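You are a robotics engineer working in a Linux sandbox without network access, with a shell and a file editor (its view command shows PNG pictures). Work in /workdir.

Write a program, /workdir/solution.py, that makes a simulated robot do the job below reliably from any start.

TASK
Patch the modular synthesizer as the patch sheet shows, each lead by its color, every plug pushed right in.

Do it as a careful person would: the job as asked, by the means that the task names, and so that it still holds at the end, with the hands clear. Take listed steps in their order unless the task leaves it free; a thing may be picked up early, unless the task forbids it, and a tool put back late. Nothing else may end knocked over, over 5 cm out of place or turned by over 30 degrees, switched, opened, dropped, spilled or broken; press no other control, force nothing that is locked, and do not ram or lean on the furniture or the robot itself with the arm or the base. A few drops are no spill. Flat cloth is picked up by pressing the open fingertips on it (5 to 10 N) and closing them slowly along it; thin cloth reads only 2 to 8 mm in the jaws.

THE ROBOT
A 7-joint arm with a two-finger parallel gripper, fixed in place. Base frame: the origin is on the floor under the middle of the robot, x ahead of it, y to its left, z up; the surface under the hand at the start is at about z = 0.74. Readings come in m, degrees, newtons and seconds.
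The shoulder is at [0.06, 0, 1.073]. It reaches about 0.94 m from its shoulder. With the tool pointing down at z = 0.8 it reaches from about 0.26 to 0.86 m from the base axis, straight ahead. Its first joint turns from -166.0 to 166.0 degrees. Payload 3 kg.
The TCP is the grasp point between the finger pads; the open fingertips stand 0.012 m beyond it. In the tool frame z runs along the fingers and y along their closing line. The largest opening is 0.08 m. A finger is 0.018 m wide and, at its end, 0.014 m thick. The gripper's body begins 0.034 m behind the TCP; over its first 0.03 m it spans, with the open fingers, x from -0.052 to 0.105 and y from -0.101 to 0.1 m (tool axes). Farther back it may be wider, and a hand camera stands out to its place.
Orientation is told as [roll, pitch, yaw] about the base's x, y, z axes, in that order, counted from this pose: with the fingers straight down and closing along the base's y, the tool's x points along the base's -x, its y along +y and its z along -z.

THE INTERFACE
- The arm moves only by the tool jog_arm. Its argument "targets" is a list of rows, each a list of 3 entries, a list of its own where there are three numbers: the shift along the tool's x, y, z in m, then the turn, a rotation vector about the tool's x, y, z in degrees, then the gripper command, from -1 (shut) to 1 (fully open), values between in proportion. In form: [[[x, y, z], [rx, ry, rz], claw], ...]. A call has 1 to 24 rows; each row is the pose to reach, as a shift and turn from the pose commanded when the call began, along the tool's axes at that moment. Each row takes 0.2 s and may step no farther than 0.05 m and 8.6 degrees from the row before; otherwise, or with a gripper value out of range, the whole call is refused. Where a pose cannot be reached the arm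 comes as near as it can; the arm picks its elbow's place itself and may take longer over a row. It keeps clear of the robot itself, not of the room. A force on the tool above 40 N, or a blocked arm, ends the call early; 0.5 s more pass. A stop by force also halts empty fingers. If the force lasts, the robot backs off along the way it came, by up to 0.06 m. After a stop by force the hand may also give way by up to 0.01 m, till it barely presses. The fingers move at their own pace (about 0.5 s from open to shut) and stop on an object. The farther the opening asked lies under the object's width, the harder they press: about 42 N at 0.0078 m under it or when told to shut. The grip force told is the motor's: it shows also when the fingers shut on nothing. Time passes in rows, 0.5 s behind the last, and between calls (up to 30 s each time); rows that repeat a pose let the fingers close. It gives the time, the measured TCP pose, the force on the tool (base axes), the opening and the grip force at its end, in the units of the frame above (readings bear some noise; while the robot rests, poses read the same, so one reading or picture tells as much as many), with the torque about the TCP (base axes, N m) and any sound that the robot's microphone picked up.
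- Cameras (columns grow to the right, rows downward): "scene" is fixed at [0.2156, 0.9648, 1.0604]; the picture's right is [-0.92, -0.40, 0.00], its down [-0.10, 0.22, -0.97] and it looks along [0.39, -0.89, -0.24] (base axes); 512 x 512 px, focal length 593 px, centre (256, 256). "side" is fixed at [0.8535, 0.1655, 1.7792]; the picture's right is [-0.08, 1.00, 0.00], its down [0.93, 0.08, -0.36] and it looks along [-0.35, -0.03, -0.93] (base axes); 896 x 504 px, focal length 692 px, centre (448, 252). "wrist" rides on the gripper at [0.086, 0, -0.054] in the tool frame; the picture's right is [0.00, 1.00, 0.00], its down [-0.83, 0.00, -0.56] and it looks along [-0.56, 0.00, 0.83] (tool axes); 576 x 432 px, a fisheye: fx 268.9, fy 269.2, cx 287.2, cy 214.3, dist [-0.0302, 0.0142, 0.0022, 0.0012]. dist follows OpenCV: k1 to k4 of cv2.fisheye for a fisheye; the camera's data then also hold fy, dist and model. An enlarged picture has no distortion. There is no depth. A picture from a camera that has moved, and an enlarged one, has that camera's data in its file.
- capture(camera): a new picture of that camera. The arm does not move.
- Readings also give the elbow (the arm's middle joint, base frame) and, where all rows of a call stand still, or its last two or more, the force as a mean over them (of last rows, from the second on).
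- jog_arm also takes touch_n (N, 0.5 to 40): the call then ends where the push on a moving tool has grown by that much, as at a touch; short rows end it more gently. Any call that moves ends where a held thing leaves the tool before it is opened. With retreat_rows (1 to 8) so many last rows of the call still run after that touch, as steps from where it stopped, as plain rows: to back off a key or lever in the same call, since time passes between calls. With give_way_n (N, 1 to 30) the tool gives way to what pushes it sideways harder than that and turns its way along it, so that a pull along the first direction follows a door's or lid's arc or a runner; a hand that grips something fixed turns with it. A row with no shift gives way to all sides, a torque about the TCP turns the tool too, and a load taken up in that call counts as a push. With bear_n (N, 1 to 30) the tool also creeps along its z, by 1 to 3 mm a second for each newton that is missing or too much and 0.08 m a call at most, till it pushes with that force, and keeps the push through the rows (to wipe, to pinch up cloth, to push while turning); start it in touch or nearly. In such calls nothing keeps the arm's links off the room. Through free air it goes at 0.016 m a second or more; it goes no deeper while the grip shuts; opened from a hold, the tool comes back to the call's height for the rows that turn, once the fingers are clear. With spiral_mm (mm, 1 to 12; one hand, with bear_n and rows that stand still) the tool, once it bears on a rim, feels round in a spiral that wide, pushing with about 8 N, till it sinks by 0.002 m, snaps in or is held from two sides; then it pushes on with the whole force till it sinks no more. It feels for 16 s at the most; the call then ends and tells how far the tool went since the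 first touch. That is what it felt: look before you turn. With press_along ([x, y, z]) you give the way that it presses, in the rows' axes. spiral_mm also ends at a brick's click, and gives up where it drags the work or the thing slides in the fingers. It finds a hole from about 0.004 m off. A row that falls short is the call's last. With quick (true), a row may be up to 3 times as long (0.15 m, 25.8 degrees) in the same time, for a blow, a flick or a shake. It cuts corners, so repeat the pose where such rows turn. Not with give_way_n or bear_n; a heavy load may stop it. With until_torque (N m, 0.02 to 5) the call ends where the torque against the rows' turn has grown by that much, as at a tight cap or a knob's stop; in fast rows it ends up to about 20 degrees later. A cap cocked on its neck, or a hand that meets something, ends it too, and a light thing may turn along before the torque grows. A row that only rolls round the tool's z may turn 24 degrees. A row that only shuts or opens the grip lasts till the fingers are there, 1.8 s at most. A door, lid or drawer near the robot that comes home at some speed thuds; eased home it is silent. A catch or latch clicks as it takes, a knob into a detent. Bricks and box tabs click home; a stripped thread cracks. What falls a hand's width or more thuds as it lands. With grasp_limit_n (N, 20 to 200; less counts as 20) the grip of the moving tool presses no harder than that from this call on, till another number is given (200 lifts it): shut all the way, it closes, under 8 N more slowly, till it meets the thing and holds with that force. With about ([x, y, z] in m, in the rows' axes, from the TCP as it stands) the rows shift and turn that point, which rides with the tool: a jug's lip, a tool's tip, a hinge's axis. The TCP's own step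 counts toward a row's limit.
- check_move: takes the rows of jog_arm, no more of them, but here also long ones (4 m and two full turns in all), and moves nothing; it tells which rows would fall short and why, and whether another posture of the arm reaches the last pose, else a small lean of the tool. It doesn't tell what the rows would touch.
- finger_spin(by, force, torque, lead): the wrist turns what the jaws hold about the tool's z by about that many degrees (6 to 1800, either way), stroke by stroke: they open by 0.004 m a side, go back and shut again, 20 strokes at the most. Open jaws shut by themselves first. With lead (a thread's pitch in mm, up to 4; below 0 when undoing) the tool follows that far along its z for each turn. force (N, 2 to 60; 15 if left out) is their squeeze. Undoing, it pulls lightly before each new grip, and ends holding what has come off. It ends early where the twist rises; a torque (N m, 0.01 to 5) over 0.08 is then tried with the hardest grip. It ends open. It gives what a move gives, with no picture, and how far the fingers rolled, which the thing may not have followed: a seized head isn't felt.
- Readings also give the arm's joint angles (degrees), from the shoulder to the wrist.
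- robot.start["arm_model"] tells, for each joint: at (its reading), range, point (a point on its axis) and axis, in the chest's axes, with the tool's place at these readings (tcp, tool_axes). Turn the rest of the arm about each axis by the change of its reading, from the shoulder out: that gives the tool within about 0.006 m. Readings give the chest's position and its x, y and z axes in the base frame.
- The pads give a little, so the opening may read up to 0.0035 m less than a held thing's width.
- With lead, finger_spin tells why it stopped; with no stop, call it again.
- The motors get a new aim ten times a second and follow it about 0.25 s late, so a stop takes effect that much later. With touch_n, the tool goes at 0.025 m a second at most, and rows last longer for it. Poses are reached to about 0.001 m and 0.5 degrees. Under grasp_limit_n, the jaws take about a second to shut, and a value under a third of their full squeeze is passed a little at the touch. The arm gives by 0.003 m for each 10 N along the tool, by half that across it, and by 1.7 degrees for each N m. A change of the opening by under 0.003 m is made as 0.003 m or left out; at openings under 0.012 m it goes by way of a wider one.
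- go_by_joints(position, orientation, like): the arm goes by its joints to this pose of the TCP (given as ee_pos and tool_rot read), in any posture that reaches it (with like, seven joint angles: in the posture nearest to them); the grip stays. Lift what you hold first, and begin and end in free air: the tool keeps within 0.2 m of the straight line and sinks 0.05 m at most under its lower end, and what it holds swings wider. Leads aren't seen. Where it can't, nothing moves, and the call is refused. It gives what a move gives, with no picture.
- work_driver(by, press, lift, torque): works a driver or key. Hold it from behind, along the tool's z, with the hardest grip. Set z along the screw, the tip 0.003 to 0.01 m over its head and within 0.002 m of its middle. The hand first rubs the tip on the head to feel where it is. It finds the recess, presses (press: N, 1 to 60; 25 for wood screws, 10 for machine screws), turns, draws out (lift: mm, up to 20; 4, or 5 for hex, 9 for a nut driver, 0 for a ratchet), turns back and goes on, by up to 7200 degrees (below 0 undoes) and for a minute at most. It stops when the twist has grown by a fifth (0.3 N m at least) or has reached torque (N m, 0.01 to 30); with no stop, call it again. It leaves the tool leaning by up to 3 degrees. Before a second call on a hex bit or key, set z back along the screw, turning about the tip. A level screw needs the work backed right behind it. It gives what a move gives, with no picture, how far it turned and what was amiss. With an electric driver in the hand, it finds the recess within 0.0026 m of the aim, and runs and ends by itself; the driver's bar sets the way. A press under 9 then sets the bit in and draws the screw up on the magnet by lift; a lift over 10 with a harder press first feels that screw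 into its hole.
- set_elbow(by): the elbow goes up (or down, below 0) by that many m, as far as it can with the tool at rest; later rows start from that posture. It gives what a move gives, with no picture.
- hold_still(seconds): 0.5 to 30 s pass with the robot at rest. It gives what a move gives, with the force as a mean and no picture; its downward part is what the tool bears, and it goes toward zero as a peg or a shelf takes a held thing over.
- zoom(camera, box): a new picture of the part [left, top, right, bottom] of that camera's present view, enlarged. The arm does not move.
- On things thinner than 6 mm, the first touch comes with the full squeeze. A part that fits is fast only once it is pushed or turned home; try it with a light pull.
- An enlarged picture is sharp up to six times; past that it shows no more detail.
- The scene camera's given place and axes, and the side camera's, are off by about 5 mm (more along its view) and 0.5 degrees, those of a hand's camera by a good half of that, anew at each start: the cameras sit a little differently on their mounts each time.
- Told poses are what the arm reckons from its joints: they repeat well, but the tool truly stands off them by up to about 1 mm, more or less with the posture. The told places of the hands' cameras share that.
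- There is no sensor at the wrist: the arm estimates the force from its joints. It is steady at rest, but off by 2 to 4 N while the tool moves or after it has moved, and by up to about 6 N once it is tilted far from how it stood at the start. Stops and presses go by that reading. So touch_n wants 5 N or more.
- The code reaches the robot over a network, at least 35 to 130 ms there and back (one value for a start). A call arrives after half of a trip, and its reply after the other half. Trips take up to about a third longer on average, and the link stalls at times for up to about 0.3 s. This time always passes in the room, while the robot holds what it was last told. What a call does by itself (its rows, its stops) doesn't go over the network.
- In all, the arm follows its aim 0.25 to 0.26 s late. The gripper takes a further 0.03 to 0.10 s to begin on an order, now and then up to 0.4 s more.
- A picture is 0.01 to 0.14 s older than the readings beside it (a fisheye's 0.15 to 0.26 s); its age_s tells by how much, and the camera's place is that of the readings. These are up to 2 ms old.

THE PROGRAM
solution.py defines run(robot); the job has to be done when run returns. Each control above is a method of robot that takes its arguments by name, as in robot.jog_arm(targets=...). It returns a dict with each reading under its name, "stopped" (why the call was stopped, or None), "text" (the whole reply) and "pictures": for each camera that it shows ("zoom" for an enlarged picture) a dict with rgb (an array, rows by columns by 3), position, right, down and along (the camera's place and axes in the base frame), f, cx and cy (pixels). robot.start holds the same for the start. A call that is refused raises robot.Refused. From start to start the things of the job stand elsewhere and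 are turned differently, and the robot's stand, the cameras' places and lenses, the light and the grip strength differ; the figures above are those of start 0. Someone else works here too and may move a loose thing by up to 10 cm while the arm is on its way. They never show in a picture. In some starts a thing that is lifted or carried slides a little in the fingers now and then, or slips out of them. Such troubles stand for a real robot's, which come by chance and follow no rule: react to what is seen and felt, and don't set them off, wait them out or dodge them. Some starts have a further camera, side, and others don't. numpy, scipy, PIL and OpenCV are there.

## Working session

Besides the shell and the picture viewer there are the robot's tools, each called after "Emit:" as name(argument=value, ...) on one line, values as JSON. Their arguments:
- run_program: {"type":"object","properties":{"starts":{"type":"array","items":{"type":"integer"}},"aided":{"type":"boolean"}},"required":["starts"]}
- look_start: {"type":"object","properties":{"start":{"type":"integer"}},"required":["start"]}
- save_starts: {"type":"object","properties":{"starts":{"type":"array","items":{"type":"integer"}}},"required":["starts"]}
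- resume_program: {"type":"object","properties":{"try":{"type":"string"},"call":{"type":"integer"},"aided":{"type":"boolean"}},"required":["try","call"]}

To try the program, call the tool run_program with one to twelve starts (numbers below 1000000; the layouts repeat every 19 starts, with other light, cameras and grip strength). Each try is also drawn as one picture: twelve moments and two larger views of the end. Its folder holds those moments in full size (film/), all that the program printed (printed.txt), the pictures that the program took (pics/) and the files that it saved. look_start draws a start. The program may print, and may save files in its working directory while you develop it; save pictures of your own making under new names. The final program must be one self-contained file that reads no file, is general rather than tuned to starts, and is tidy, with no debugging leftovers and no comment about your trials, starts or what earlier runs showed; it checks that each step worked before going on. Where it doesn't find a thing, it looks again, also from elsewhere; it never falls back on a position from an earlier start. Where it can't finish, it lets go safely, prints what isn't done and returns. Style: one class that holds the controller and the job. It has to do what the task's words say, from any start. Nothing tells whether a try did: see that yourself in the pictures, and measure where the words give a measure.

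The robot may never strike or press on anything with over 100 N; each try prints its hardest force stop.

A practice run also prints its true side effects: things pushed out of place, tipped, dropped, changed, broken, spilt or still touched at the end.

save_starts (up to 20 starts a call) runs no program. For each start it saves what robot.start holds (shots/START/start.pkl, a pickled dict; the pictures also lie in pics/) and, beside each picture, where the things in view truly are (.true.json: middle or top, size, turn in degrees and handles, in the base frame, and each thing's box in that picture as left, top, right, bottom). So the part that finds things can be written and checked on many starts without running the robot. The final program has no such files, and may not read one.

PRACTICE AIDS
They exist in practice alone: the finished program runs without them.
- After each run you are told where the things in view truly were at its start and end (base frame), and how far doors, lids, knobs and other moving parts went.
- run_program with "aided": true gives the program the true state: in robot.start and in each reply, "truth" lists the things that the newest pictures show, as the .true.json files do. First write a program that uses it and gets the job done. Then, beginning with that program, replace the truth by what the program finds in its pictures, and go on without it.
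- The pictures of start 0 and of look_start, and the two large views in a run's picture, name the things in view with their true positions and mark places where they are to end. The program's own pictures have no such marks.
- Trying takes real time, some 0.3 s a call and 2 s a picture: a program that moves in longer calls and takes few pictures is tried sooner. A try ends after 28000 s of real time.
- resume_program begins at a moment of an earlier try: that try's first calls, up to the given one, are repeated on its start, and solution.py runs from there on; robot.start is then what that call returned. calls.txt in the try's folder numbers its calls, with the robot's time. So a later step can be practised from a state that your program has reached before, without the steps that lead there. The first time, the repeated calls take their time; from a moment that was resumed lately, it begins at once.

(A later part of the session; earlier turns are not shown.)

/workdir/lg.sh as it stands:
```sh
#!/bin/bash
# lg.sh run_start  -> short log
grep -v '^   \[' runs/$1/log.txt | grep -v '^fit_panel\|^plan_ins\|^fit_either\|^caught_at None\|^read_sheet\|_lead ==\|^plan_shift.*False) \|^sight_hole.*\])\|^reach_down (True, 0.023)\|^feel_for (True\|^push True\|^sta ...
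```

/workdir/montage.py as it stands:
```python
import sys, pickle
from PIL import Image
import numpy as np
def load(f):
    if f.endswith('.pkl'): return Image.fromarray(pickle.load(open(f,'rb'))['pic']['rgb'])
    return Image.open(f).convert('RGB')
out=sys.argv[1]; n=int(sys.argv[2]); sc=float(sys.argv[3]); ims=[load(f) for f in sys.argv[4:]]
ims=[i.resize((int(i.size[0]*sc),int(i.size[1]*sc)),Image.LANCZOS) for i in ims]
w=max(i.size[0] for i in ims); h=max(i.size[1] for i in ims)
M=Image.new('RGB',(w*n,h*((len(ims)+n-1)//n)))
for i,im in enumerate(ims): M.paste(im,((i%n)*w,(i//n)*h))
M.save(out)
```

```bash
cd /workdir; cat src/p6_insert.py src/dev.py src/x0.py src/x9.py src/p9_tail.py
```

```text
    # ------------------------------------------------------------------ pushing plugs in

    def first_way(self, grasp, lean, jack, side, out):
        """The way for a lead's first plug: it lifts the lead and lands the other plug before the case."""
        height = self.TABLE_Z + self.HANG
        v = np.clip(self.JACKS[jack][1] + 0.03 * side, -0.14, 0.14)
        over = np.r_[self.from_panel(-np.clip(self.from_edge(self.from_panel(0, v)) - 0.08, 0.125, out), v)[:2], height]
        droop = 0.09 * self.panel_axes()[0]     # the free plug hangs this far behind the held one
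        points = np.array(self.route(np.r_[grasp[0][:2], height] + droop, over)) - droop
        axes = self.attitude(self.case[3], lean)
        return [self.above(grasp, 0.04), (points[0], grasp[1])] + [(point, axes) for point in points[1:]]

    def second_way(self, grasp, axes, jack, first):
        """The way for a lead's second plug: up and back, so that the loop comes to lie behind the jacks."""
        u, v = self.JACKS[jack]
        between = (v + self.JACKS[first][1]) / 2
        back = max(b for b in (0.0, 0.03, 0.06) if b == 0 or self.is_free(
            [(self.from_panel(b, between, 0.11), axes)], 0.05))
        return [self.above(grasp, 0.04), self.above(grasp, 0.1), (self.from_panel(u, between, 0.18), axes),
                (self.from_panel(u + back, between, 0.13), axes)]

    def plan_insertion(self, plug, jack, first=None, side=0):
        """A grasp and a way that take a plug to a jack, or None; first is the jack with the other plug."""
        best = (0.06, None)
        for out, turn, lean in itertools.product((0.16,) if first else (0.16, 0.125), (0.0, 0.2, -0.2, 0.45, -0.45),
                                                 (0.66, 0.78, 0.56)):
            grasp = self.grasp_pose(plug, lean)
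            tip = (plug[0] - self.PIN * plug[1] - grasp[0]) @ grasp[1]
            axes = self.attitude(self.case[3] + turn, lean - np.pi / 2)
            home = (self.from_panel(*self.JACKS[jack], -self.PIN) - axes @ tip, axes)
            if best[0] > 0.12 or not self.is_free([grasp, home]):
                continue
            way = self.second_way(grasp, axes, jack, first) if first else self.first_way(grasp, lean, jack, side, out)
            poses = self.in_steps(way + [self.above(home, self.PIN + 0.035)])
            course, room = self.plan([home, *poses[::-1], grasp, self.above(grasp, self.OVER)])
            if room - 0.1 * abs(turn) > best[0] and self.is_free(poses):
                best = (room - 0.1 * abs(turn), (grasp, course[-1], poses, course[-3:0:-1]))
        return best[1]

    def sight_hole(self, jack):
        """Where a jack is as seen from just above it; only errors across the line of sight show."""
        hole = self.from_panel(*self.JACKS[jack])
        picture = self.zoom(hole + np.outer((-0.055, 0.055), self.panel_axes()[1]))
        seen = self.sight_jacks(picture, 0.006)
        if not seen:
            return None
        error = np.r_[np.median([seen[name] - self.JACKS[name] for name in seen], axis=0), 0] @ self.panel_axes()
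        sight = self.unit(hole - picture["position"])
        return hole + error - (error @ sight) * sight

    def sight_tip(self, colour, front, axis):
        """The held plug's tip in the tool frame; None if the plug has turned in the fingers."""
        position, axes = self.pose
        held = (position + axes @ front, axes @ axis)
        picture = self.zoom(held[0] + np.outer((-0.022, 0.046), held[1]))
        turned, share = self.fit_plug([picture], colour, held, (0.003, 0.001, 0.001, 0.005, 0.15), axes[:, 1])
        if share > 0.4 and turned[1] @ held[1] < np.cos(0.3):
            return None
        seen, share = self.fit_plug([picture], colour, held, (0.003, 0.001, 0.0001, 0.005, 0.002), axes[:, 1])
        seen = seen if share > 0.3 else held
        return (seen[0] - self.PIN * seen[1] - position) @ axes

    def move_tip(self, tip, point, axes, **options):
        """Moves a point of the tool frame to a place; returns the height at which it ends."""
        self.jog(point - self.pose[1] @ tip, axes, **options)
        return (self.pose[0] + self.pose[1] @ tip)[2]

    def feel_for(self, hole, tip):
        """Feels for a hole with the pin's tip; tells whether the pin has sunk into it."""
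        axes = self.pose[1]
        for u, v in ((0, 0), (1.8, 0), (-1.8, 0), (3.6, 0), (-3.6, 0), (0.9, 1.5), (-0.9, -1.5), (-0.9, 1.5),
                     (0.9, -1.5), (5.4, 0), (-5.4, 0)):
            aim = hole + (v * axes[:, 1] - u * self.unit(axes[:, 0] * (1, 1, 0))) / 1000
            self.move_tip(tip, aim + 0.004 * self.UP, axes, step=0.015, rest=2)
            self.move_tip(tip, aim + 0.003 * self.UP, axes, rest=2)
            if self.move_tip(tip, aim - 0.007 * self.UP, axes, step=0.001, rest=2, touch_n=7) < hole[2] - 0.0025:
                return True
            self.jog(self.pose[0] + 0.006 * self.UP)
        return False

    def push(self, floor):
        """Pushes down, harder by steps but not below that height; tells whether a plug snapped in.

        A sideways load jams the pin, so the hand gives way to it and at last wiggles the plug.
        """
        unloaded = np.array(self.state["wrist_force"])
        for depth in [self.pose[0][2] - floor + 0.003] + [0.002] * 8:
            aside = 0.00015 * (self.state["wrist_force"] - unloaded) * (1, 1, 0)
            whole = self.jog(self.pose[0] + aside - depth * self.UP, step=0.001, rest=2)
            if "snap" in self.state["text"] or not whole or self.pose[0][2] < floor:
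                break
            if self.state["wrist_force"][2] > 31:
                position, axes = self.pose
                radii = np.r_[np.linspace(0.001, 0.003, 20), 0, 0]
                self.follow([(position + radius * self.level(0.9 * k), axes) for k, radius in enumerate(radii)])
                break
        snapped = "snap" in self.state["text"]
        self.jog(self.pose[0] + 0.00022 * max(0, self.state["wrist_force"][2] - 3) * self.UP, rest=2)
        return snapped

    def put_aside(self, colour, plug, grasp, jack):
        """Takes the held plug from over the panel, back along its way at first, to a free spot before the case."""
        self.jog(self.pose[0] + 0.05 * self.UP, step=0.005)
        v = self.JACKS[jack][1]
        second = colour in self.seated.values()
        near = self.from_panel(-0.15, v - (0 if second else 0.12 * np.sign(v)), -self.CASE_HEIGHT)
        others = [] if second else [self.from_panel(-0.14, v, -self.CASE_HEIGHT)]
        spots = self.ready(self.parking_spots(colour, near, *others, gap=0.07), self.LEANING * second)
        for _ in range(3):
            self.glide(*self.trail.pop())
            for spot in spots:
                end = self.release_pose(plug, grasp, spot)
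                poses = self.in_steps([self.pose, self.above(end, 0.14), self.above(end, 0.04)])[1:]
                course, _ = self.plan([*poses, end], from_here=True)
                if course and self.is_free([*poses, end]):
                    self.carry(poses, course)
                    self.last_seen[colour] = end[0]
                    return self.lay_down(end)
        return None

    def insert(self, colour, plug, jack, way):
        """Takes a lying plug and pushes it into a jack."""
        grasp, joints, poses, course = way
        rising = sum(np.allclose(pose[0][:2], grasp[0][:2]) for pose in poses)
        plug = self.take(colour, plug, grasp, joints)
        if self.state["opening"] > 0.0125:
            raise self.Trouble("the fingers got more than the plug")
        grasp = position, axes = self.pose
        front, axis = (plug[0] - position) @ axes * (1, 0, 1), self.unit(plug[1] @ axes * (1, 0, 1))
        self.jog(position + 0.04 * self.UP)
        self.carry(poses[1:rising], course[1:rising], most=6.5)
        self.carry(poses[rising:], course[rising:])
        self.settle()
        hole, tip = self.sight_hole(jack), self.sight_tip(colour, front, axis)
        if hole is None or tip is None or not self.feel_for(hole, tip):
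            self.put_aside(colour, plug, grasp, jack)
            raise self.Trouble("the plug did not find its jack")
        if self.push((hole - self.pose[1] @ tip)[2] - self.PIN - 0.002):
            self.firm.add(jack)
        self.set_opening(self.GAP)
        self.seated[jack], self.trail = colour, []
        self.last_seen[colour] = self.from_panel(-0.15, self.JACKS[jack][1], -self.CASE_HEIGHT)
        position, axes = self.pose
        self.jog(position - 0.04 * axes[:, 2], step=0.01)
        self.jog(position - 0.045 * axes[:, 2] + 0.08 * self.UP)
        if jack not in self.firm:
            self.make_sure(jack)

    def press_home(self, jack):
        """Shuts the fingertips on a standing plug's boot and presses on the shoulder of its barrel."""
        for turn, pitch in itertools.product((0, 0.4, -0.4), (-0.15, 0.15, -0.45)):
            axes = self.attitude(self.case[3] + turn, pitch)
            grasp = (self.from_panel(*self.JACKS[jack], 0.036) - 0.012 * axes[:, 2], axes)
            start = (grasp[0] + 0.07 * self.UP - 0.03 * self.level(self.case[3] + turn), axes)
            course, room = self.plan([start, grasp])
            if room > 0.1 and self.hand_clearance(*grasp) > 0.002:
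                self.set_opening(self.GAP)
                self.travel(start, course[0])
                self.jog(*grasp, step=0.005, rest=2, touch_n=10)
                self.set_opening(0.0)
                if 0.002 < self.state["opening"] < 0.013:
                    self.push(grasp[0][2] - 0.011)
                    self.firm.add(jack)
                self.set_opening(self.GAP)
                self.jog(*start, step=0.015)
                return

    def make_sure(self, jack):
        """Looks at the plug in a jack, and presses it home as long as it stands proud."""
        colour, spot = self.seated[jack], self.from_panel(*self.JACKS[jack])
        for turn in (0.3, -0.3, 0.0, 0.7, -0.7, 0.0):
            self.look_at(spot + 0.015 * self.UP, 0.22, self.case[3] + turn, -0.4)
            picture = self.zoom(spot + np.outer((-0.02, 0.05), self.UP))
            proud = self.stands_in(picture, colour, jack)
            if proud is None and jack in self.sight_jacks(picture, 0.003, among=[jack]):
                del self.seated[jack]
                self.firm.discard(jack)
                raise self.Trouble(f"its plug was not in {jack}")
            if proud is not None and proud < 0.0022 and jack in self.firm:
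                self.sure.add(jack)
                return
            if proud is not None:
                self.press_home(jack)
        raise self.Trouble(f"its plug was not seen to be right in {jack}")



# ======================= dev harness =======================
import time, pickle, traceback, json
LOG = open('log.txt', 'w')
def log(*a):
    print(*a, file=LOG); LOG.flush()
def r4(x, n=4): return np.round(np.asarray(x, float), n).tolist()
class Proxy:
    def __init__(s, robot):
        s._r = robot; s.start = robot.start; s.Refused = robot.Refused; s.n = 0; s.truth = None; s.t = 0
    def __getattr__(s, name):
        f = getattr(s._r, name)
        def g(**kw):
            s.n += 1
            try: o = f(**kw)
            except s.Refused as e:
                log(f'   [{s.n}] {name} REFUSED {e} {str(kw)[:0] + str([r4(v, 2) for v in kw.values()]) if name[0] == "g" else ""}'); s.n -= 1; raise
            if 'truth' in o: s.truth = o['truth']
            s.t = o.get('t', s.t)
            if name in ('jog_arm', 'go_by_joints'):
                heard = [l for l in o['text'].split('\n') if l.startswith('heard')]
                log(f"   [{s.n}] {name[:3]} t{o['t']} p{o['ee_pos']} r{o['tool_rot']} F{o['wrist_force']} op{o['opening']} q{np.round(o['joint angles']).astype(int).tolist()}", (o['stopped'] or '')[:60], *heard)
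            elif name in ('capture', 'zoom'):
                log(f'   [{s.n}] {name}')
            return o
        return g
def trace(name, show=lambda s, a, r: ''):
    f = getattr(Patcher, name)
    def g(s, *a, **k):
        t = time.process_time()
        try: r = f(s, *a, **k)
        except Patcher.Trouble as e:
            log(f'{name} TROUBLE {e}'); raise
        log(f'{name} {show(s, a, r)} ' + (f'cpu{time.process_time()-t:.0f}' if time.process_time()-t > 3 else ''))
        return r
    setattr(Patcher, name, g)
trace('fit_panel', lambda s, a, r: (r, [len(f) for _, f in a[0]], r4(s.case), r4(s.mount * 1000, 1)))
def pl(s, plug):
    a = plug[1] @ s.panel_axes().T
    return f"{np.round(s.to_panel(s.middle(plug)) * 1000).astype(int).tolist()} hd{np.degrees(np.arctan2(a[1], a[0])):.0f} tl{np.degrees(np.arcsin(a[2])):.0f}"
def true_err(s, colour, plug):
    T = [t for t in (s.robot.truth or []) if t['name'] == colour + ' patch plug']
    if not T: return ''
    c = plug[0] + 0.0115 * plug[1]; t = min(T, key=lambda t: np.linalg.norm(t['centre'] - c))
    return f"err{r4((np.array(t['centre']) - c) @ s.panel_axes().T * 1000, 1)} T{90 - t.get('tilt', 0)}"
trace('find_plugs', lambda s, a, r: (a[0], [pl(s, p) + f' cr{c:.2f} ' + true_err(s, a[0], p) for p, c in zip(r[0], r[1])]))
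trace('caught_at', lambda s, a, r: r and (r4(s.to_panel(r[0].mean(0)), 3), r4(np.sort(s.to_panel(r[0])[:, 1])[[0, -1]], 3), round(r[1], 3)))
def att(s, R): return np.round(Rotation.from_matrix(s.panel_axes() @ R @ s.TOOL_DOWN).as_euler('xyz', degrees=True)).astype(int).tolist()
trace('take', lambda s, a, r: (a[0], att(s, a[2][1]), pl(s, r), true_err(s, a[0] or '', r)))
trace('plan_insertion', lambda s, a, r: (pl(s, a[0]), a[1], r is not None))
trace('plan_shift', lambda s, a, r: (pl(s, a[0]), '->', pl(s, a[1]), a[3] and 'high' or a[2] is not None and r4(a[2] @ s.panel_axes().T, 2), r is not None))
trace('feel_for', lambda s, a, r: (r, att(s, s.pose[1])))
trace('push', lambda s, a, r: r)
_attempt = Patcher.attempt
class Enough(BaseException): pass
LIMIT = 8
def attempt(s, *a):
    ok = _attempt(s, *a)
    s.bad = getattr(s, 'bad', 0) + (not ok)
    if s.bad >= LIMIT: raise Enough()
    return ok
Patcher.attempt = attempt
trace('move_case', lambda s, a, r: r4(a))
trace('reach_down', lambda s, a, r: (r, round(float(s.opening), 3))); trace('put_aside'); trace('stir'); trace('press_home'); trace('put_case_back'); trace('unfold', lambda s, a, r: r)
trace('cable_in_air', lambda s, a, r: r and pl(s, r))
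trace('cable_piece', lambda s, a, r: r and pl(s, r))
trace('sight_hole', lambda s, a, r: (a[0], r is not None and r4((s.to_panel(r) - np.r_[s.JACKS[a[0]], 0]) * 1000, 1)))
def tip_err(s, a, r):
    T = [t for t in (s.robot.truth or []) if t['name'] == a[0] + ' patch plug']
    if not T or r is None: return r is not None
    t = min(T, key=lambda t: np.linalg.norm(t['centre'] - s.pose[0]))
    return r4((np.array(t['centre']) - 0.0255 * s.UP - s.pose[0] - s.pose[1] @ r) @ s.panel_axes().T * 1000, 1), 'T', t.get('tilt')
trace('sight_tip', tip_err)
trace('stands_in', lambda s, a, r: (a[1:], r and round(float(r) * 1000, 2)))
trace('fit_either_way', lambda s, a, r: (len(a[0]), pl(s, r[0]), round(r[1], 2), true_err(s, a[1], r[0])))
trace('read_sheet', lambda s, a, r: len(r))
trace('find_case', lambda s, a, r: r4(s.case))
for name in ('begin_lead', 'finish_lead'): trace(name, lambda s, a, r: '=' * 10)
def run(robot):
    s = Patcher(Proxy(robot))
    try: s.run()
    except Enough: log('GAVE UP')
    finally: log('END', s.robot.t, 'cpu', time.process_time())


def run(robot):
    s = Patcher(Proxy(robot))
    try:
        patch = s.survey()
        for colour, turn in (('yellow', 1), ('blue', -1)):
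            jacks = patch[colour]
            while not any(j in s.seated for j in jacks): s.attempt(colour, s.advance, colour, jacks, 0)
            first = [j for j in jacks if j in s.seated][0]
            (plug,), _ = s.find_plugs(colour, 1)
            v = s.JACKS[first][1] - 0.05 * turn
            log('PUT', s.shift(colour, plug, s.ready([s.from_panel(-0.2, v)]), high=True))
            (plug,), _ = s.find_plugs(colour, 1)
            log('PUT', s.shift(colour, plug, [s.lying(s.from_panel(u, v), s.case[3] + turn * 1.5) for u in (-0.12, -0.14, -0.16, -0.18)]))
            (plug,), _ = s.find_plugs(colour, 1)
            u, v, _ = s.to_panel(s.middle(plug))
            pose = (s.from_panel(u - 0.035, v, -0.047 + 0.015), s.attitude(s.case[3]))
            course, _ = s.plan([s.above(pose, 0.1), pose])
            s.set_opening(0.0); s.travel(s.above(pose, 0.1), course[0]); s.jog(*pose)
            s.jog(s.from_panel(-0.092, v, -0.047 + 0.015), step=0.004, touch_n=8)
            s.jog(s.pose[0] - 0.015 * s.panel_axes()[0]); s.jog(s.pose[0] + 0.13 * s.UP)
            s.last_seen[colour] = s.from_panel(-0.1, v, -0.047)
            log('AT WALL')
            s.patch_lead(colour, jacks)
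    except Enough: log('GAVE UP')
    finally: log('END', s.robot.t, 'cpu', time.process_time())


def run(robot):
    Patcher(robot).run()
```

```bash
cd /workdir; ./lg.sh 031_start7 170 | tail -60; ls runs/031_start7 runs/031_start7/film
```

```text
find_case [0.7802 0.0153 0.787 0.0144] 
find_plugs yellow [[-210 -270 -40] hd7 tl1 cr0.00 [-215 -232 -41] hd7 tl1 cr0.00] 
take yellow [0 37 7] [-210 -270 -41] hd7 tl0 
sight_tip [-0.1 -0.2 -0.9] T 1 
find_plugs yellow [[-138 175 -32] hd-10 tl26 cr0.00] 
plan_shift [-138 175 -32] hd-10 tl26 -> [-200 45 -41] hd0 tl0 high True 
take yellow [0 -26 -10] [-138 175 -32] hd-10 tl28 
PUT True
find_plugs yellow [[-188 53 -39] hd38 tl5 cr0.00] 
plan_shift [-188 53 -39] hd38 tl5 -> [-180 45 -41] hd86 tl0 False True 
take yellow [0 -5 38] [-189 53 -39] hd38 tl7 
PUT True
find_plugs yellow [[-176 45 -39] hd47 tl5 cr0.00] 
AT WALL
find_plugs yellow [[-83 15 -40] hd82 tl3 cr0.00] cpu5
finish_lead TROUBLE no way was found to take the plug
find_plugs yellow [[-83 16 -40] hd81 tl-1 cr0.00] 
finish_lead TROUBLE no way was found to take the plug
cable_piece None 
cable_in_air None 
stir  
find_plugs yellow [[-83 16 -40] hd82 tl1 cr0.00] 
finish_lead TROUBLE no way was found to take the plug
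find_plugs yellow [[-83 16 -39] hd82 tl2 cr0.00] 
finish_lead TROUBLE no way was found to take the plug
cable_piece None 
cable_in_air None 
stir  
find_plugs blue [[-184 193 -40] hd32 tl1 cr0.00 [-204 225 -40] hd32 tl1 cr0.00] 
take blue [0 37 32] [-204 225 -41] hd32 tl0 
sight_tip [0.0 -0.2 -1.3] T 1 
find_plugs blue [[-135 -65 -31] hd-26 tl29 cr0.00] 
plan_shift [-135 -65 -31] hd-26 tl29 -> [-200 -45 -41] hd0 tl0 high True 
take blue [0 -29 -26] [-136 -64 -30] hd-26 tl30 
PUT True
find_plugs blue [[-203 -49 -37] hd-3 tl12 cr0.00] 
plan_shift [-203 -49 -37] hd-3 tl12 -> [-180 -45 -41] hd-86 tl0 False True 
take blue [0 -12 -3] [-204 -49 -37] hd-3 tl13 
PUT True
find_plugs blue [[-196 -42 -40] hd-28 tl1 cr0.00] 
AT WALL
find_plugs blue [[-165 -59 -34] hd-18 tl20 cr0.00] 
take blue [0 18 -18] [-165 -59 -35] hd-17 tl20 
sight_tip [0.8 -0.2 -1.5] T 1 
END 576.2 cpu 28.940144434
runs/031_start7:
calls.txt
film
film.png
log.txt
pics
printed.txt
solution.py

runs/031_start7/film:
00_0s.png
01_26s.png
02_50s.png
03_88s.png
04_114s.png
05_143s.png
06_178s.png
07_224s.png
08_280s.png
09_388s.png
10_479s.png
11_576s.png
```

```bash
cd /workdir; cat src/p3_synth.py | sed -n 1,236p
```

```text
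    # ------------------------------------------------------------------ the synthesizer

    def stripes(self, u, v):
        """The panel's pattern of light and dark modules, and where it holds."""
        light = ((np.abs(u) < 0.064) & (np.abs(v) < 0.19) & (np.round(v / self.MODULE_WIDTH) % 2 == 0)
                 & (np.hypot(u - 0.037, v % (self.MODULE_WIDTH / 2) - 0.019) > 0.011))
        return light.astype(np.float32), (np.abs(u) < 0.07) & (np.abs(v) < 0.204)

    def guess_case(self, picture):
        """The panel frame that best fits the pattern of modules in a wide picture."""
        cell = 0.007
        x, y = np.meshgrid(np.arange(-0.6, 1.2, cell), np.arange(-1.1, 1.1, cell), indexing="ij")
        points = np.stack([x, y, np.full_like(x, self.TABLE_Z + self.CASE_HEIGHT)], -1)
        seen = self.in_view(picture, points)
        shade = np.log(self.brightness(self.rectify(picture, points)) + 8)
        shade = cv2.GaussianBlur(np.where(seen, shade - np.median(shade[seen]), 0).astype(np.float32), (0, 0), 0.7)
        dx, dy = np.mgrid[-31:32, -31:32] * cell
        bearing, radius = np.arctan2(y, x), np.hypot(x, y)
        best = (-1, None)
        for heading in np.radians(np.arange(-180, 180, 5)):
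            c, s = np.cos(heading), np.sin(heading)
            light, inside = self.stripes(dx * c + dy * s, dy * c - dx * s)
            pattern = np.where(inside, light - light[inside].mean(), 0).astype(np.float32)
            window, count = inside.astype(np.float32), inside.sum()
            spread = cv2.filter2D(shade * shade, -1, window) - cv2.filter2D(shade, -1, window) ** 2 / count
            score = cv2.filter2D(shade, -1, pattern / np.linalg.norm(pattern)) / np.sqrt(spread + 0.05 * count)
            score *= (np.cos(bearing - heading) > 0.1) & (radius > 0.3) & (radius < 1.0)
            at = np.unravel_index(score.argmax(), score.shape)
            if score[at] > best[0]:
                best = (score[at], np.r_[points[at], heading])
        return best

    def sight_jacks(self, picture, reach, among=None):
        """The free jacks that a picture shows near their expected places, with their (u, v) in it."""
        cell, half = 0.0003, 24
        radius = np.hypot(*np.mgrid[-half:half + 1, -half:half + 1]) * cell
        span = half + int(reach / cell)
        du, dv = np.mgrid[-span:span + 1, -span:span + 1] * cell
        found = {}
        for name in among or [name for name in self.JACKS if name not in self.seated]:
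            u, v = self.JACKS[name]
            if not self.in_view(picture, self.from_panel(u, v), 20):
                continue
            ground = 135 if round(v / self.MODULE_WIDTH) % 2 == 0 else 30
            pattern = np.select([radius < 0.0024, radius < 0.0053], [25, 85], ground).astype(np.float32)
            patch = self.brightness(self.rectify(picture, self.from_panel(u + du, v + dv)))
            score = cv2.matchTemplate(patch, cv2.GaussianBlur(pattern, (0, 0), 1.5), cv2.TM_CCOEFF_NORMED)
            i, j = np.unravel_index(score.argmax(), score.shape)
            if score[i, j] > 0.72 and 0 < min(i, j) and max(i, j) < len(score) - 1:
                peaks = [(a - c) / (2 * (a - 2 * b + c)) for a, b, c in (score[i - 1:i + 2, j], score[i, j - 1:j + 2])]
                found[name] = (u, v) + (np.array([i, j]) + peaks + half - span) * cell
        return found

    def fit_panel(self, views, with_mount=False):
        """Fits the panel frame, and the camera's mount, to sighted jacks; tells how many agree."""
        views = [(picture, np.array([self.JACKS[name] for name in found]),
                  self.project(picture, self.from_panel(*np.transpose(list(found.values())))))
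                 for picture, found in views if found]
        if sum(len(spots) for _, spots, _ in views) < 3:
            return 0
        first = np.r_[self.case, self.mount]
        spread = np.array([0.05, 0.05, 0.0, 0.2] + [0.004] * 6)
        free = 10 if with_mount else 4

        def unpack(change):
            return np.split(first + np.r_[change, np.zeros(10 - free)] * spread, [4])

        def misses(change):
            case, mount = unpack(change)
            gaps = []
            for picture, spots, pixels in views:
                jacks = self.from_panel(*spots.T, case=case)
                size = np.linalg.norm(jacks - picture["position"], axis=1, keepdims=True) / picture["f"]
                gaps.append((self.project(picture, jacks, mount) - pixels) * size)
            return np.concatenate(gaps)

        change = np.zeros(free)
        for scale in (10, 2):
            change = least_squares(lambda c: np.r_[misses(c).ravel() / 0.0003, c], change,
                                   loss="cauchy", f_scale=scale).x
        agree = int((np.linalg.norm(misses(change), axis=1) < 0.002).sum())
        if agree >= 3:
            self.case, self.mount = unpack(change)
        return agree

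    def confirm_case(self, picture):
        """Refines the panel frame on the jacks in a picture; tells whether enough of them agree."""
        before = self.case
        for reach in (0.016, 0.004):
            agree = self.fit_panel([(picture, self.sight_jacks(picture, reach))])
        free = [spot for name, spot in self.JACKS.items() if name not in self.seated]
        if agree < max(3, 0.4 * self.in_view(picture, self.from_panel(*np.transpose(free)), 20).sum()):
            self.case = before
            return False
        return True

    def find_case(self):
        """Finds the synthesizer, looking round the table until its jacks confirm it."""
        bearing = np.arctan2(*self.pose[0][1::-1])
        for turn in (None, 0.0, -0.6, 0.6, -1.2, 1.2):
            if turn is not None:
                self.case = None
                self.look_at(0.62 * self.level(bearing + turn) + self.TABLE_Z * self.UP, 0.55, bearing + turn, 0)
            picture = self.capture()
            score, guess = self.guess_case(picture)
            if score < 0.35:
                continue
            self.case = guess
            self.look_at(self.from_panel(0, 0), 0.33, guess[3], 0.1)
            picture = self.capture()
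            self.case = self.guess_case(picture)[1]
            if self.confirm_case(picture):
                return
        raise self.Trouble("the synthesizer was not found")

    def check_case(self):
        """Makes sure that the synthesizer stands where it did, or finds it again."""
        self.set_opening(0.08)
        self.look_at(self.from_panel(0, 0), 0.3, self.case[3], 0.15)
        picture = self.capture()
        errors = [np.linalg.norm(spot - self.JACKS[name]) for name, spot in self.sight_jacks(picture, 0.004).items()]
        if sum(error < 0.0015 for error in errors) < max(2, 0.6 * len(errors)) and not self.confirm_case(picture):
            self.find_case()

    def calibrate(self):
        """Measures the camera's mount and the panel frame from several sides."""
        views, wide = [], []
        for v, distance, turn, pitch in ((0.0, 0.30, 0.0, 0.3), (0.08, 0.22, 0.7, 0.2),
                                         (-0.08, 0.22, -0.7, 0.2), (0.0, 0.3, 0.0, -0.25)):
            self.look_at(self.from_panel(-0.03, v), distance, self.case[3] + turn, pitch)
            wide.append(self.capture())
            for side in (-0.09, 0.09):
                picture = self.zoom(self.from_panel(-0.02, side + np.array([-0.1, 0.1])))
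                views.append((picture, self.sight_jacks(picture, 0.008)))
        if self.fit_panel(views, with_mount=True) < 20:
            raise self.Trouble("the camera could not be calibrated on the jacks")
        self.study_table(wide)

    def study_table(self, pictures):
        """Takes the white balance from the table top and finds its front edge."""
        cell = 0.002
        u, v = np.meshgrid(np.arange(-0.55, -0.085, cell), np.arange(-0.4, 0.4, cell), indexing="ij")
        points = self.from_panel(u, v, -self.CASE_HEIGHT)
        tops = [self.rectify(picture, points) for picture in pictures]
        self.white = np.median(np.array(tops)[:, (u > -0.15) & (np.abs(v) < 0.2)], axis=(0, 1))
        self.white /= self.white.mean()
        steps = []
        for picture, top in zip(pictures, tops):
            step = np.abs(ndimage.gaussian_filter(np.log(self.brightness(top) + 8), (1, 3), order=(1, 0)))
            steps.append(np.where(self.in_view(picture, points, 3), np.minimum(step, 0.02), np.nan))
        steps = np.sort(steps, axis=0)
        step = np.where(np.isnan(steps[1]), 0, steps[0])    # only lines at table height agree between views
        slopes, offsets = np.arange(-0.7, 0.7, 0.01), np.arange(-0.45, -0.14, cell)
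        rows = (offsets[:, None, None] + slopes[:, None] * v[0, ::4] - u[0, 0]) / cell
        columns = np.broadcast_to(np.arange(0, v.shape[1], 4), rows.shape)
        score = ndimage.map_coordinates(step, [rows, columns], order=1).mean(-1)
        i, j = np.unravel_index(score.argmax(), score.shape)
        normal = self.unit(np.array([-1, slopes[j], 0])) @ self.panel_axes()
        self.edge = (normal, normal @ self.from_panel(offsets[i], 0))

    def from_edge(self, points):
        """How far points lie inside the table's front edge."""
        return self.edge[1] - points @ self.edge[0]

    # ------------------------------------------------------------------ the patch sheet

    def sheet_frame(self, u, v, h, turn):
        back, left = self.level(self.case[3] + turn), self.level(self.case[3] + turn + np.pi / 2)
        up = back * np.sin(self.SHEET_LEAN) + self.UP * np.cos(self.SHEET_LEAN)
        return self.from_panel(u, v, h), np.array([up, left, np.cross(up, left)])

    def sheet_view(self, picture, frame, grid):
        """The colours at a grid of panel places (u, v) in the diagram."""
        return self.rectify(picture, frame[0] + self.DIAGRAM_SCALE * np.stack(grid, -1) @ frame[1][:2])

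    def find_sheet(self, picture):
        """The frame of the diagram: the one in which it shows the panel's two dark modules."""
        def pattern(u, v):
            dark = (np.abs(u) < 0.064) & (np.abs(np.abs(v) - self.MODULE_WIDTH) < self.MODULE_WIDTH / 2)
            dots = np.min([np.hypot(u - a, v - b) for a, b in self.JACKS.values()], axis=0) < 0.006
            return cv2.GaussianBlur(np.where(dots, 0.5, 1 - dark).astype(np.float32), (0, 0), 0.7)

        def match(place, grid, model):
            seen = self.brightness(self.sheet_view(picture, self.sheet_frame(*place), grid))
            return cv2.matchTemplate(seen, model, cv2.TM_CCOEFF_NORMED)

        cell, tries = 0.004, []
        model, wide = pattern(*np.mgrid[-19:20, -40:41] * cell), np.mgrid[-25:26, -105:106] * cell
        for u in np.arange(0.15, 0.45, 0.03):
            for turn in np.arange(-0.6, 0.61, 0.15):
                _, score, _, (j, i) = cv2.minMaxLoc(match((u, 0, self.DIAGRAM_HEIGHT, turn), wide, model))
                origin, axes = self.sheet_frame(u, 0, self.DIAGRAM_HEIGHT, turn)
                middle = origin + self.DIAGRAM_SCALE * cell * np.array([i - 6, j - 65]) @ axes[:2]
                tries.append((score, *self.to_panel(middle), turn))
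        grid = np.mgrid[-38:36, -92:93] * cell / 2
        model, simplex = pattern(*grid), np.r_[np.zeros((1, 4)), np.diag([0.01, 0.005, 0.005, 0.08])]
        fits = [minimize(lambda place: -float(match(place, grid, model)[0, 0]), first, method="Nelder-Mead",
                         options={"initial_simplex": first + simplex, "xatol": 3e-4})
                for _, *first in sorted(tries)[-3:]]
        best = min(fits, key=lambda fit: fit.fun)
        return self.sheet_frame(*best.x) if best.fun < -0.7 else None

    def read_diagram(self, picture, frame):
        """For each colour, the jacks that carry a dot of it."""
        du, dv = np.mgrid[-14:15, -14:15] * 0.001
        patch = {}
        for name, (u, v) in self.JACKS.items():
            seen = self.sheet_view(picture, frame, (u + du, v + dv))
            for colour in self.HUES:
                if ndimage.distance_transform_edt(self.tint(seen, colour)[1])[7:-7, 7:-7].max() > 4.2:
                    patch.setdefault(colour, []).append(name)
        return patch

    def read_sheet(self):
        """The patch as {colour: two jacks}, once two looks at the sheet agree on it."""
        readings = []
        for v, distance, pitch in ((0.03, 0.52, -0.45), (None, 0.42, -0.4), (-0.15, 0.55, -0.4),
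                                   (0.2, 0.55, -0.4), (None, 0.5, -0.2), (None, 0.6, -0.3)):
            known = v is None and self.sheet is not None
            middle = self.sheet[0] if known else self.from_panel(0.26, v or 0, self.DIAGRAM_HEIGHT)
            try:
                self.look_at(middle - 0.04 * self.UP, distance, self.case[3], pitch)
            except self.Trouble:
                continue
            picture = self.zoom(middle + np.outer((-1, 1), self.panel_axes()[1]) * (0.24 if known else 0.36))
            frame = self.find_sheet(picture)
            if frame is None:
                continue
            self.sheet = frame
            patch = self.read_diagram(picture, frame)
            if patch and all(len(jacks) == 2 for jacks in patch.values()):
                if patch in readings:
                    return patch
                readings.append(patch)
        raise self.Trouble("the patch sheet could not be read")
```

```bash
cd /workdir; grep -n "AT WALL\|cable_in_air\|cable_piece\|capture\|zoom" runs/031_start7/log.txt | sed -n 1,200p | awk -F: '{print $1": "$2$3}' | cut -c1-60 | sed -n 45,100p; ls runs/031_start7/pics | tail -70 | tr '\n' ' '
```

```text
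159:    [153] zoom
160:    [154] zoom
162:    [157] zoom
165:    [161] zoom
175: AT WALL
178:    [172] capture
180:    [175] capture
181:    [176] zoom
182:    [177] zoom
184:    [180] zoom
187:    [184] zoom
191:    [187] zoom
194:    [191] zoom
196:    [194] capture
197:    [195] zoom
198:    [196] zoom
200:    [199] zoom
203:    [203] zoom
207:    [206] zoom
210:    [210] zoom
213:    [214] capture
215:    [217] capture
216:    [218] zoom
218:    [221] zoom
220:    [224] capture
221:    [225] zoom
222:    [226] zoom
224:    [229] zoom
227:    [233] zoom
253:    [239] capture
255:    [242] capture
256:    [243] zoom
257:    [244] zoom
259:    [247] zoom
262:    [251] zoom
287:    [256] capture
288: cable_piece None 
290:    [259] zoom
292:    [262] zoom
294:    [265] zoom
295: cable_in_air None 
299:    [269] capture
301:    [272] capture
302:    [273] zoom
303:    [274] zoom
305:    [277] zoom
308:    [281] zoom
334:    [287] capture
336:    [290] capture
337:    [291] zoom
338:    [292] zoom
340:    [295] zoom
343:    [299] zoom
368:    [304] capture
369: cable_piece None 
371:    [307] zoom
368_zoom.json 368_zoom.png 372_zoom.json 372_zoom.png 376_zoom.json 376_zoom.png 381_zoom.json 381_zoom.png 385_zoom.json 385_zoom.png 402_zoom.json 402_zoom.png 403_zoom.json 403_zoom.png 416_wrist.json 416_wrist.png 417_zoom.json 417_zoom.png 420_zoom.json 420_zoom.png 423_zoom.json 423_zoom.png 427_zoom.json 427_zoom.png 431_zoom.json 431_zoom.png 445_wrist.json 445_wrist.png 446_zoom.json 446_zoom.png 447_zoom.json 447_zoom.png 450_zoom.json 450_zoom.png 455_zoom.json 455_zoom.png 459_zoom.json 459_zoom.png 462_zoom.json 462_zoom.png 474_wrist.json 474_wrist.png 475_zoom.json 475_zoom.png 476_zoom.json 476_zoom.png 480_zoom.json 480_zoom.png 484_zoom.json 484_zoom.png 494_wrist.json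 494_wrist.png 497_wrist.json 497_wrist.png 498_zoom.json 498_zoom.png 499_zoom.json 499_zoom.png 503_zoom.json 503_zoom.png 507_zoom.json 507_zoom.png 511_zoom.json 511_zoom.png 514_zoom.json 514_zoom.png 524_zoom.json 524_zoom.png 525_zoom.json 525_zoom.png 
```

```bash
cd /workdir; cd runs/031_start7/pics; python3 ../../../montage.py ../../../view/m.png 3 0.6 256_wrist.png 259_zoom.png 262_zoom.png 265_zoom.png 247_zoom.png 251_zoom.png; cd ..; sed -n 262,296p log.txt | cut -c1-170
```

```text
   [251] zoom
fit_either_way (3, '[-83, 16, -40] hd81 tl-1', 1.0, 'err[0.1, -0.6, -1.1] T3') 
find_plugs ('yellow', ['[-83, 16, -40] hd81 tl-1 cr0.00 err[0.1, -0.6, -1.1] T3']) 
plan_insertion ('[-83, 16, -40] hd81 tl-1', 'SEQUENCER PITCH', False) 
plan_insertion ('[-147, 97, -31] hd0 tl27', 'SEQUENCER PITCH', True) 
plan_insertion ('[-165, 61, -31] hd0 tl27', 'SEQUENCER PITCH', True) 
plan_insertion ('[-182, 115, -31] hd0 tl27', 'SEQUENCER PITCH', True) 
plan_insertion ('[-189, 97, -41] hd0 tl0', 'SEQUENCER PITCH', True) 
plan_insertion ('[-183, 55, -41] hd0 tl0', 'SEQUENCER PITCH', True) 
plan_insertion ('[-188, 139, -41] hd0 tl0', 'SEQUENCER PITCH', True) 
plan_insertion ('[-225, 80, -41] hd0 tl0', 'SEQUENCER PITCH', True) 
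plan_insertion ('[-224, 122, -41] hd0 tl0', 'SEQUENCER PITCH', True) 
plan_shift ('[-83, 16, -40] hd81 tl-1', '->', '[-147, 97, -31] hd0 tl27', 'high', False) 
plan_shift ('[-83, 16, -40] hd81 tl-1', '->', '[-165, 61, -31] hd0 tl27', 'high', False) 
plan_shift ('[-83, 16, -40] hd81 tl-1', '->', '[-182, 115, -31] hd0 tl27', 'high', False) 
plan_shift ('[-83, 16, -40] hd81 tl-1', '->', '[-189, 97, -41] hd0 tl0', 'high', False) 
plan_shift ('[-83, 16, -40] hd81 tl-1', '->', '[-189, 97, -41] hd0 tl0', False, False) 
plan_shift ('[-83, 16, -40] hd81 tl-1', '->', '[-183, 55, -41] hd0 tl0', False, False) 
plan_shift ('[-83, 16, -40] hd81 tl-1', '->', '[-188, 139, -41] hd0 tl0', False, False) 
plan_shift ('[-83, 16, -40] hd81 tl-1', '->', '[-225, 80, -41] hd0 tl0', False, False) 
plan_shift ('[-83, 16, -40] hd81 tl-1', '->', '[-224, 122, -41] hd0 tl0', False, False) 
finish_lead TROUBLE no way was found to take the plug
   [252] jog t293.5 p[0.6584, 0.0548, 0.9124] r[0.0, 2.7, -39.3] F[-1.3, -1.4, 1.9] op0.0799 q[14, 22, -10, 114, 8, 47, 39] 
   [253] jog t294.2 p[0.6585, 0.0548, 0.9124] r[0.0, 2.7, -39.3] F[-1.3, -1.5, 1.8] op0.0799 q[14, 22, -10, 114, 8, 47, 39] 
   [254] go_ t296.0 p[0.693, 0.0309, 0.9785] r[0.3, 23.0, 1.1] F[-1.8, -1.6, -0.1] op0.0799 q[6, 35, -4, 79, 3, 89, 0] 
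   [256] capture
cable_piece None 
   [257] go_ t298.9 p[0.6769, 0.0132, 0.9475] r[0.2, 11.5, 41.2] F[-0.5, -0.6, 0.1] op0.0799 q[4, 24, -1, 102, -8, 63, -34] 
   [259] zoom
   [260] go_ t302.1 p[0.592, 0.0293, 0.914] r[0.1, -17.3, 1.0] F[0.4, -1.7, 0.8] op0.0799 q[7, 8, -4, 142, 0, 13, 3] 
   [262] zoom
   [263] go_ t305.3 p[0.6765, 0.0478, 0.947] r[0.0, 11.3, -39.5] F[-0.9, -1.3, 0.3] op0.0799 q[5, 24, -3, 103, 10, 62, 36] 
   [265] zoom
cable_in_air None 
stir  Traceback (most recent call last):
  File "/workdir/runs/031_start7/pics/../../../montage.py", line 7, in <module>
    out=sys.argv[1]; n=int(sys.argv[2]); sc=float(sys.argv[3]); ims=[load(f) for f in sys.argv[4:]]
                                                                     ~~~~^^^
  File "/workdir/runs/031_start7/pics/../../../montage.py", line 6, in load
    return Image.open(f).convert('RGB')
           ~~~~~~~~~~^^^
    fp = builtins.open(filename, "rb")
FileNotFoundError: [Errno 2] No such file or directory: '256_wrist.png'
```

View /workdir/view/m.png

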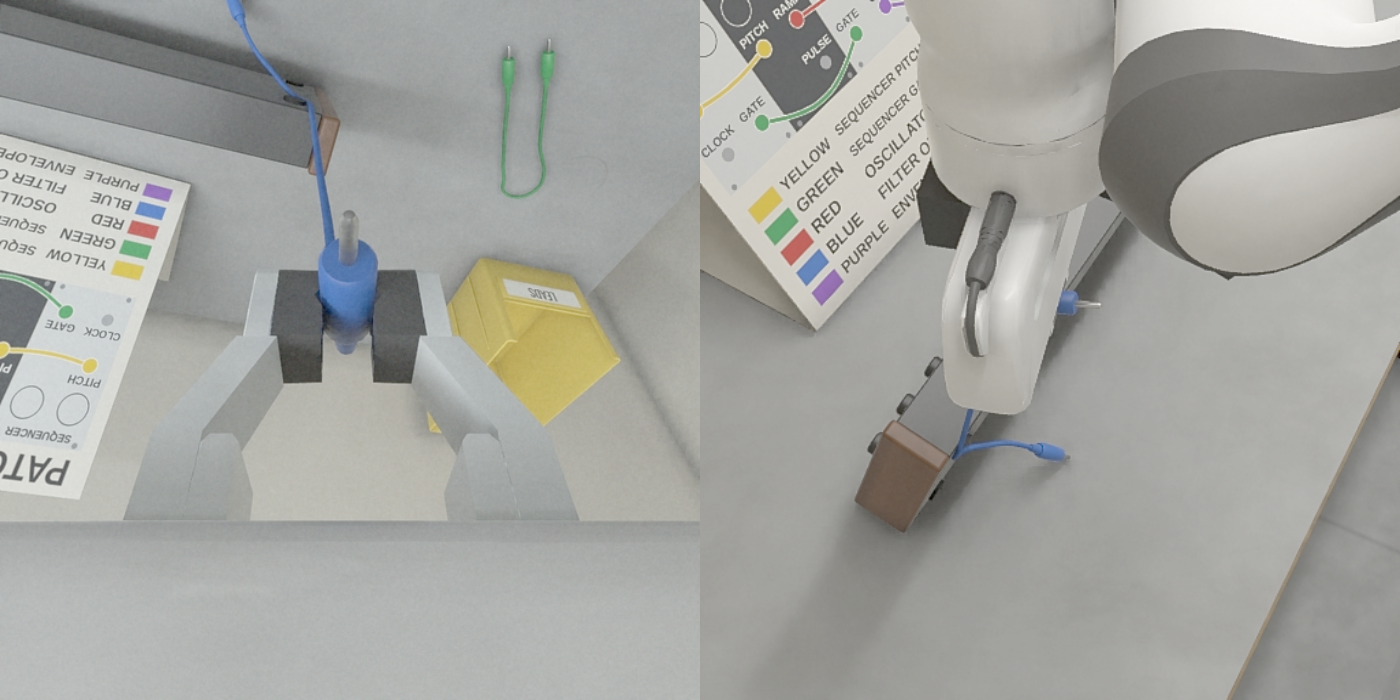

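```bash
cd /workdir/runs/031_start7/pics; ls *.png | awk '$1>"240" && $1<"275"' | tr '\n' ' '; F=$(ls *.png | awk '$1>"245" && $1<"272"' | tail -6); python3 ../../../montage.py ../../../view/m.png 3 0.6 $F
```

```text
241_zoom.png 246_wrist.png 249_wrist.png 250_zoom.png 253_zoom.png 257_wrist.png 258_zoom.png 259_zoom.png 262_zoom.png 266_zoom.png 273_wrist.png 
```

View /workdir/view/m.png

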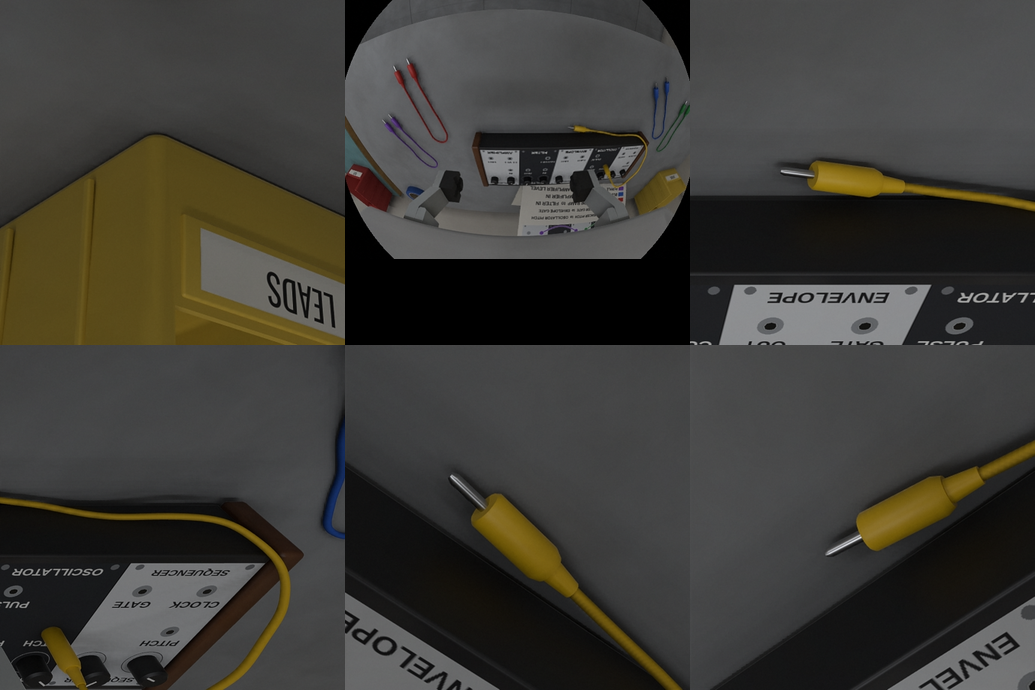

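```bash
cd /workdir; for d in runs/02[0-9]_* ; do [ -f $d/log.txt ] && echo "$d: $(grep -c '^push' $d/log.txt) pushes; $(grep TROUBLE $d/log.txt | grep '_lead' | sed 's/.*TROUBLE //' | sort | uniq -c | tr '\n' ';' | sed 's/  */ /g' | cut -c1-220)"; done
```

```text
runs/020_start12: 0 pushes; 
runs/020_start8: 0 pushes; 
runs/021_start12: 0 pushes; 
runs/022_start0: 0 pushes; 
runs/022_start1: 0 pushes; 
runs/022_start10: 0 pushes; 
runs/022_start11: 0 pushes; 
runs/022_start12: 0 pushes; 
runs/022_start13: 0 pushes; 
runs/022_start14: 0 pushes; 
runs/022_start2: 0 pushes; 
runs/022_start3: 0 pushes; 
runs/022_start4: 0 pushes; 
runs/022_start8: 0 pushes; 
runs/022_start9: 0 pushes; 
runs/023_start11: 41 pushes;  1 its plug was not seen to be right in SEQUENCER GATE; 1 its plug was not seen to be right in SEQUENCER PITCH;
runs/023_start12: 6 pushes;  34 no loose plug was found; 1 the plug did not find its jack; 1 the plug was no longer where it had been;
runs/023_start14: 6 pushes;  24 no loose plug was found; 2 something was under the fingers;
runs/023_start17: 13 pushes;  24 no loose plug was found; 6 no way was found to take a plug; 6 no way was found to take the plug;
runs/023_start5: 17 pushes;  1 no way was found to take the plug; 3 something was under the fingers; 1 the arm could not follow the way; 2 the fingers did not get it; 1 the plug did not find its jack;
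runs/023_start8: 10 pushes; 
runs/024_start11: 0 pushes; 
runs/024_start17: 0 pushes; 
runs/025_start17: 0 pushes; 
runs/026_start11: 5 pushes;  1 the lead did not come along; 4 the plug did not find its jack;
runs/026_start12: 10 pushes;  1 the lead did not come along;
runs/026_start13: 4 pushes;  3 something was under the fingers; 2 the lead did not come along;
runs/026_start14: 10 pushes;  1 there was no clear way for the arm;
runs/026_start15: 10 pushes;  4 something was under the fingers;
runs/026_start16: 10 pushes; 
runs/026_start17: 0 pushes;  1 the lead did not come along; 3 the plug did not find its jack;
runs/026_start18: 15 pushes; 
runs/026_start8: 10 pushes; 
runs/027_start0: 5 pushes;  3 no loose plug was found; 1 the fingers did not get it; 2 the lead did not come along; 1 the plug did not find its jack; 1 there was no clear way for the arm;
runs/027_start11: 10 pushes; 
runs/027_start12: 10 pushes; 
runs/027_start13: 4 pushes;  3 no way was found to pull it from under the case; 5 the lead did not come along;
runs/027_start15: 22 pushes;  1 its plug was not seen to be right in AMPLIFIER LEVEL;
runs/027_start17: 11 pushes; 
runs/029_start0: 1 pushes; 
```

```bash
cd /workdir; grep -h "^find_plugs" runs/02[3-7]_*/log.txt | grep -o "\[-\?[0-9]*, -\?[0-9]*, -\?[0-9]*\] hd-\?[0-9]* tl-\?[0-9]*" | tr -d '[],' | awk '$1>-112 && $2<230 && $2>-230 {print}' | sort | uniq -c | sort -k2,2n | head -70
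```

```text
      1 -111 -57 -40 hd-59 tl1
      1 -110 -14 -40 hd-80 tl-0
      1 -110 60 -27 hd30 tl35
      1 -106 -173 -25 hd2 tl44
      1 -106 -78 -26 hd9 tl41
      1 -106 100 -23 hd169 tl66
      1 -105 -112 -25 hd-14 tl41
      1 -102 -56 -23 hd-15 tl44
      1 -102 91 -30 hd-70 tl-37
      1 -101 -56 -25 hd-17 tl44
      1 -86 79 -24 hd1 tl45
      1 -80 -129 -41 hd-69 tl-0
      1 -80 -129 -41 hd-69 tl0
      1 -80 -129 -41 hd-70 tl3
      1 -80 -129 -42 hd-69 tl-0
      2 -80 -129 -41 hd-69 tl1
      1 -3 224 -21 hd-97 tl48
      1 41 228 -16 hd-172 tl70
```

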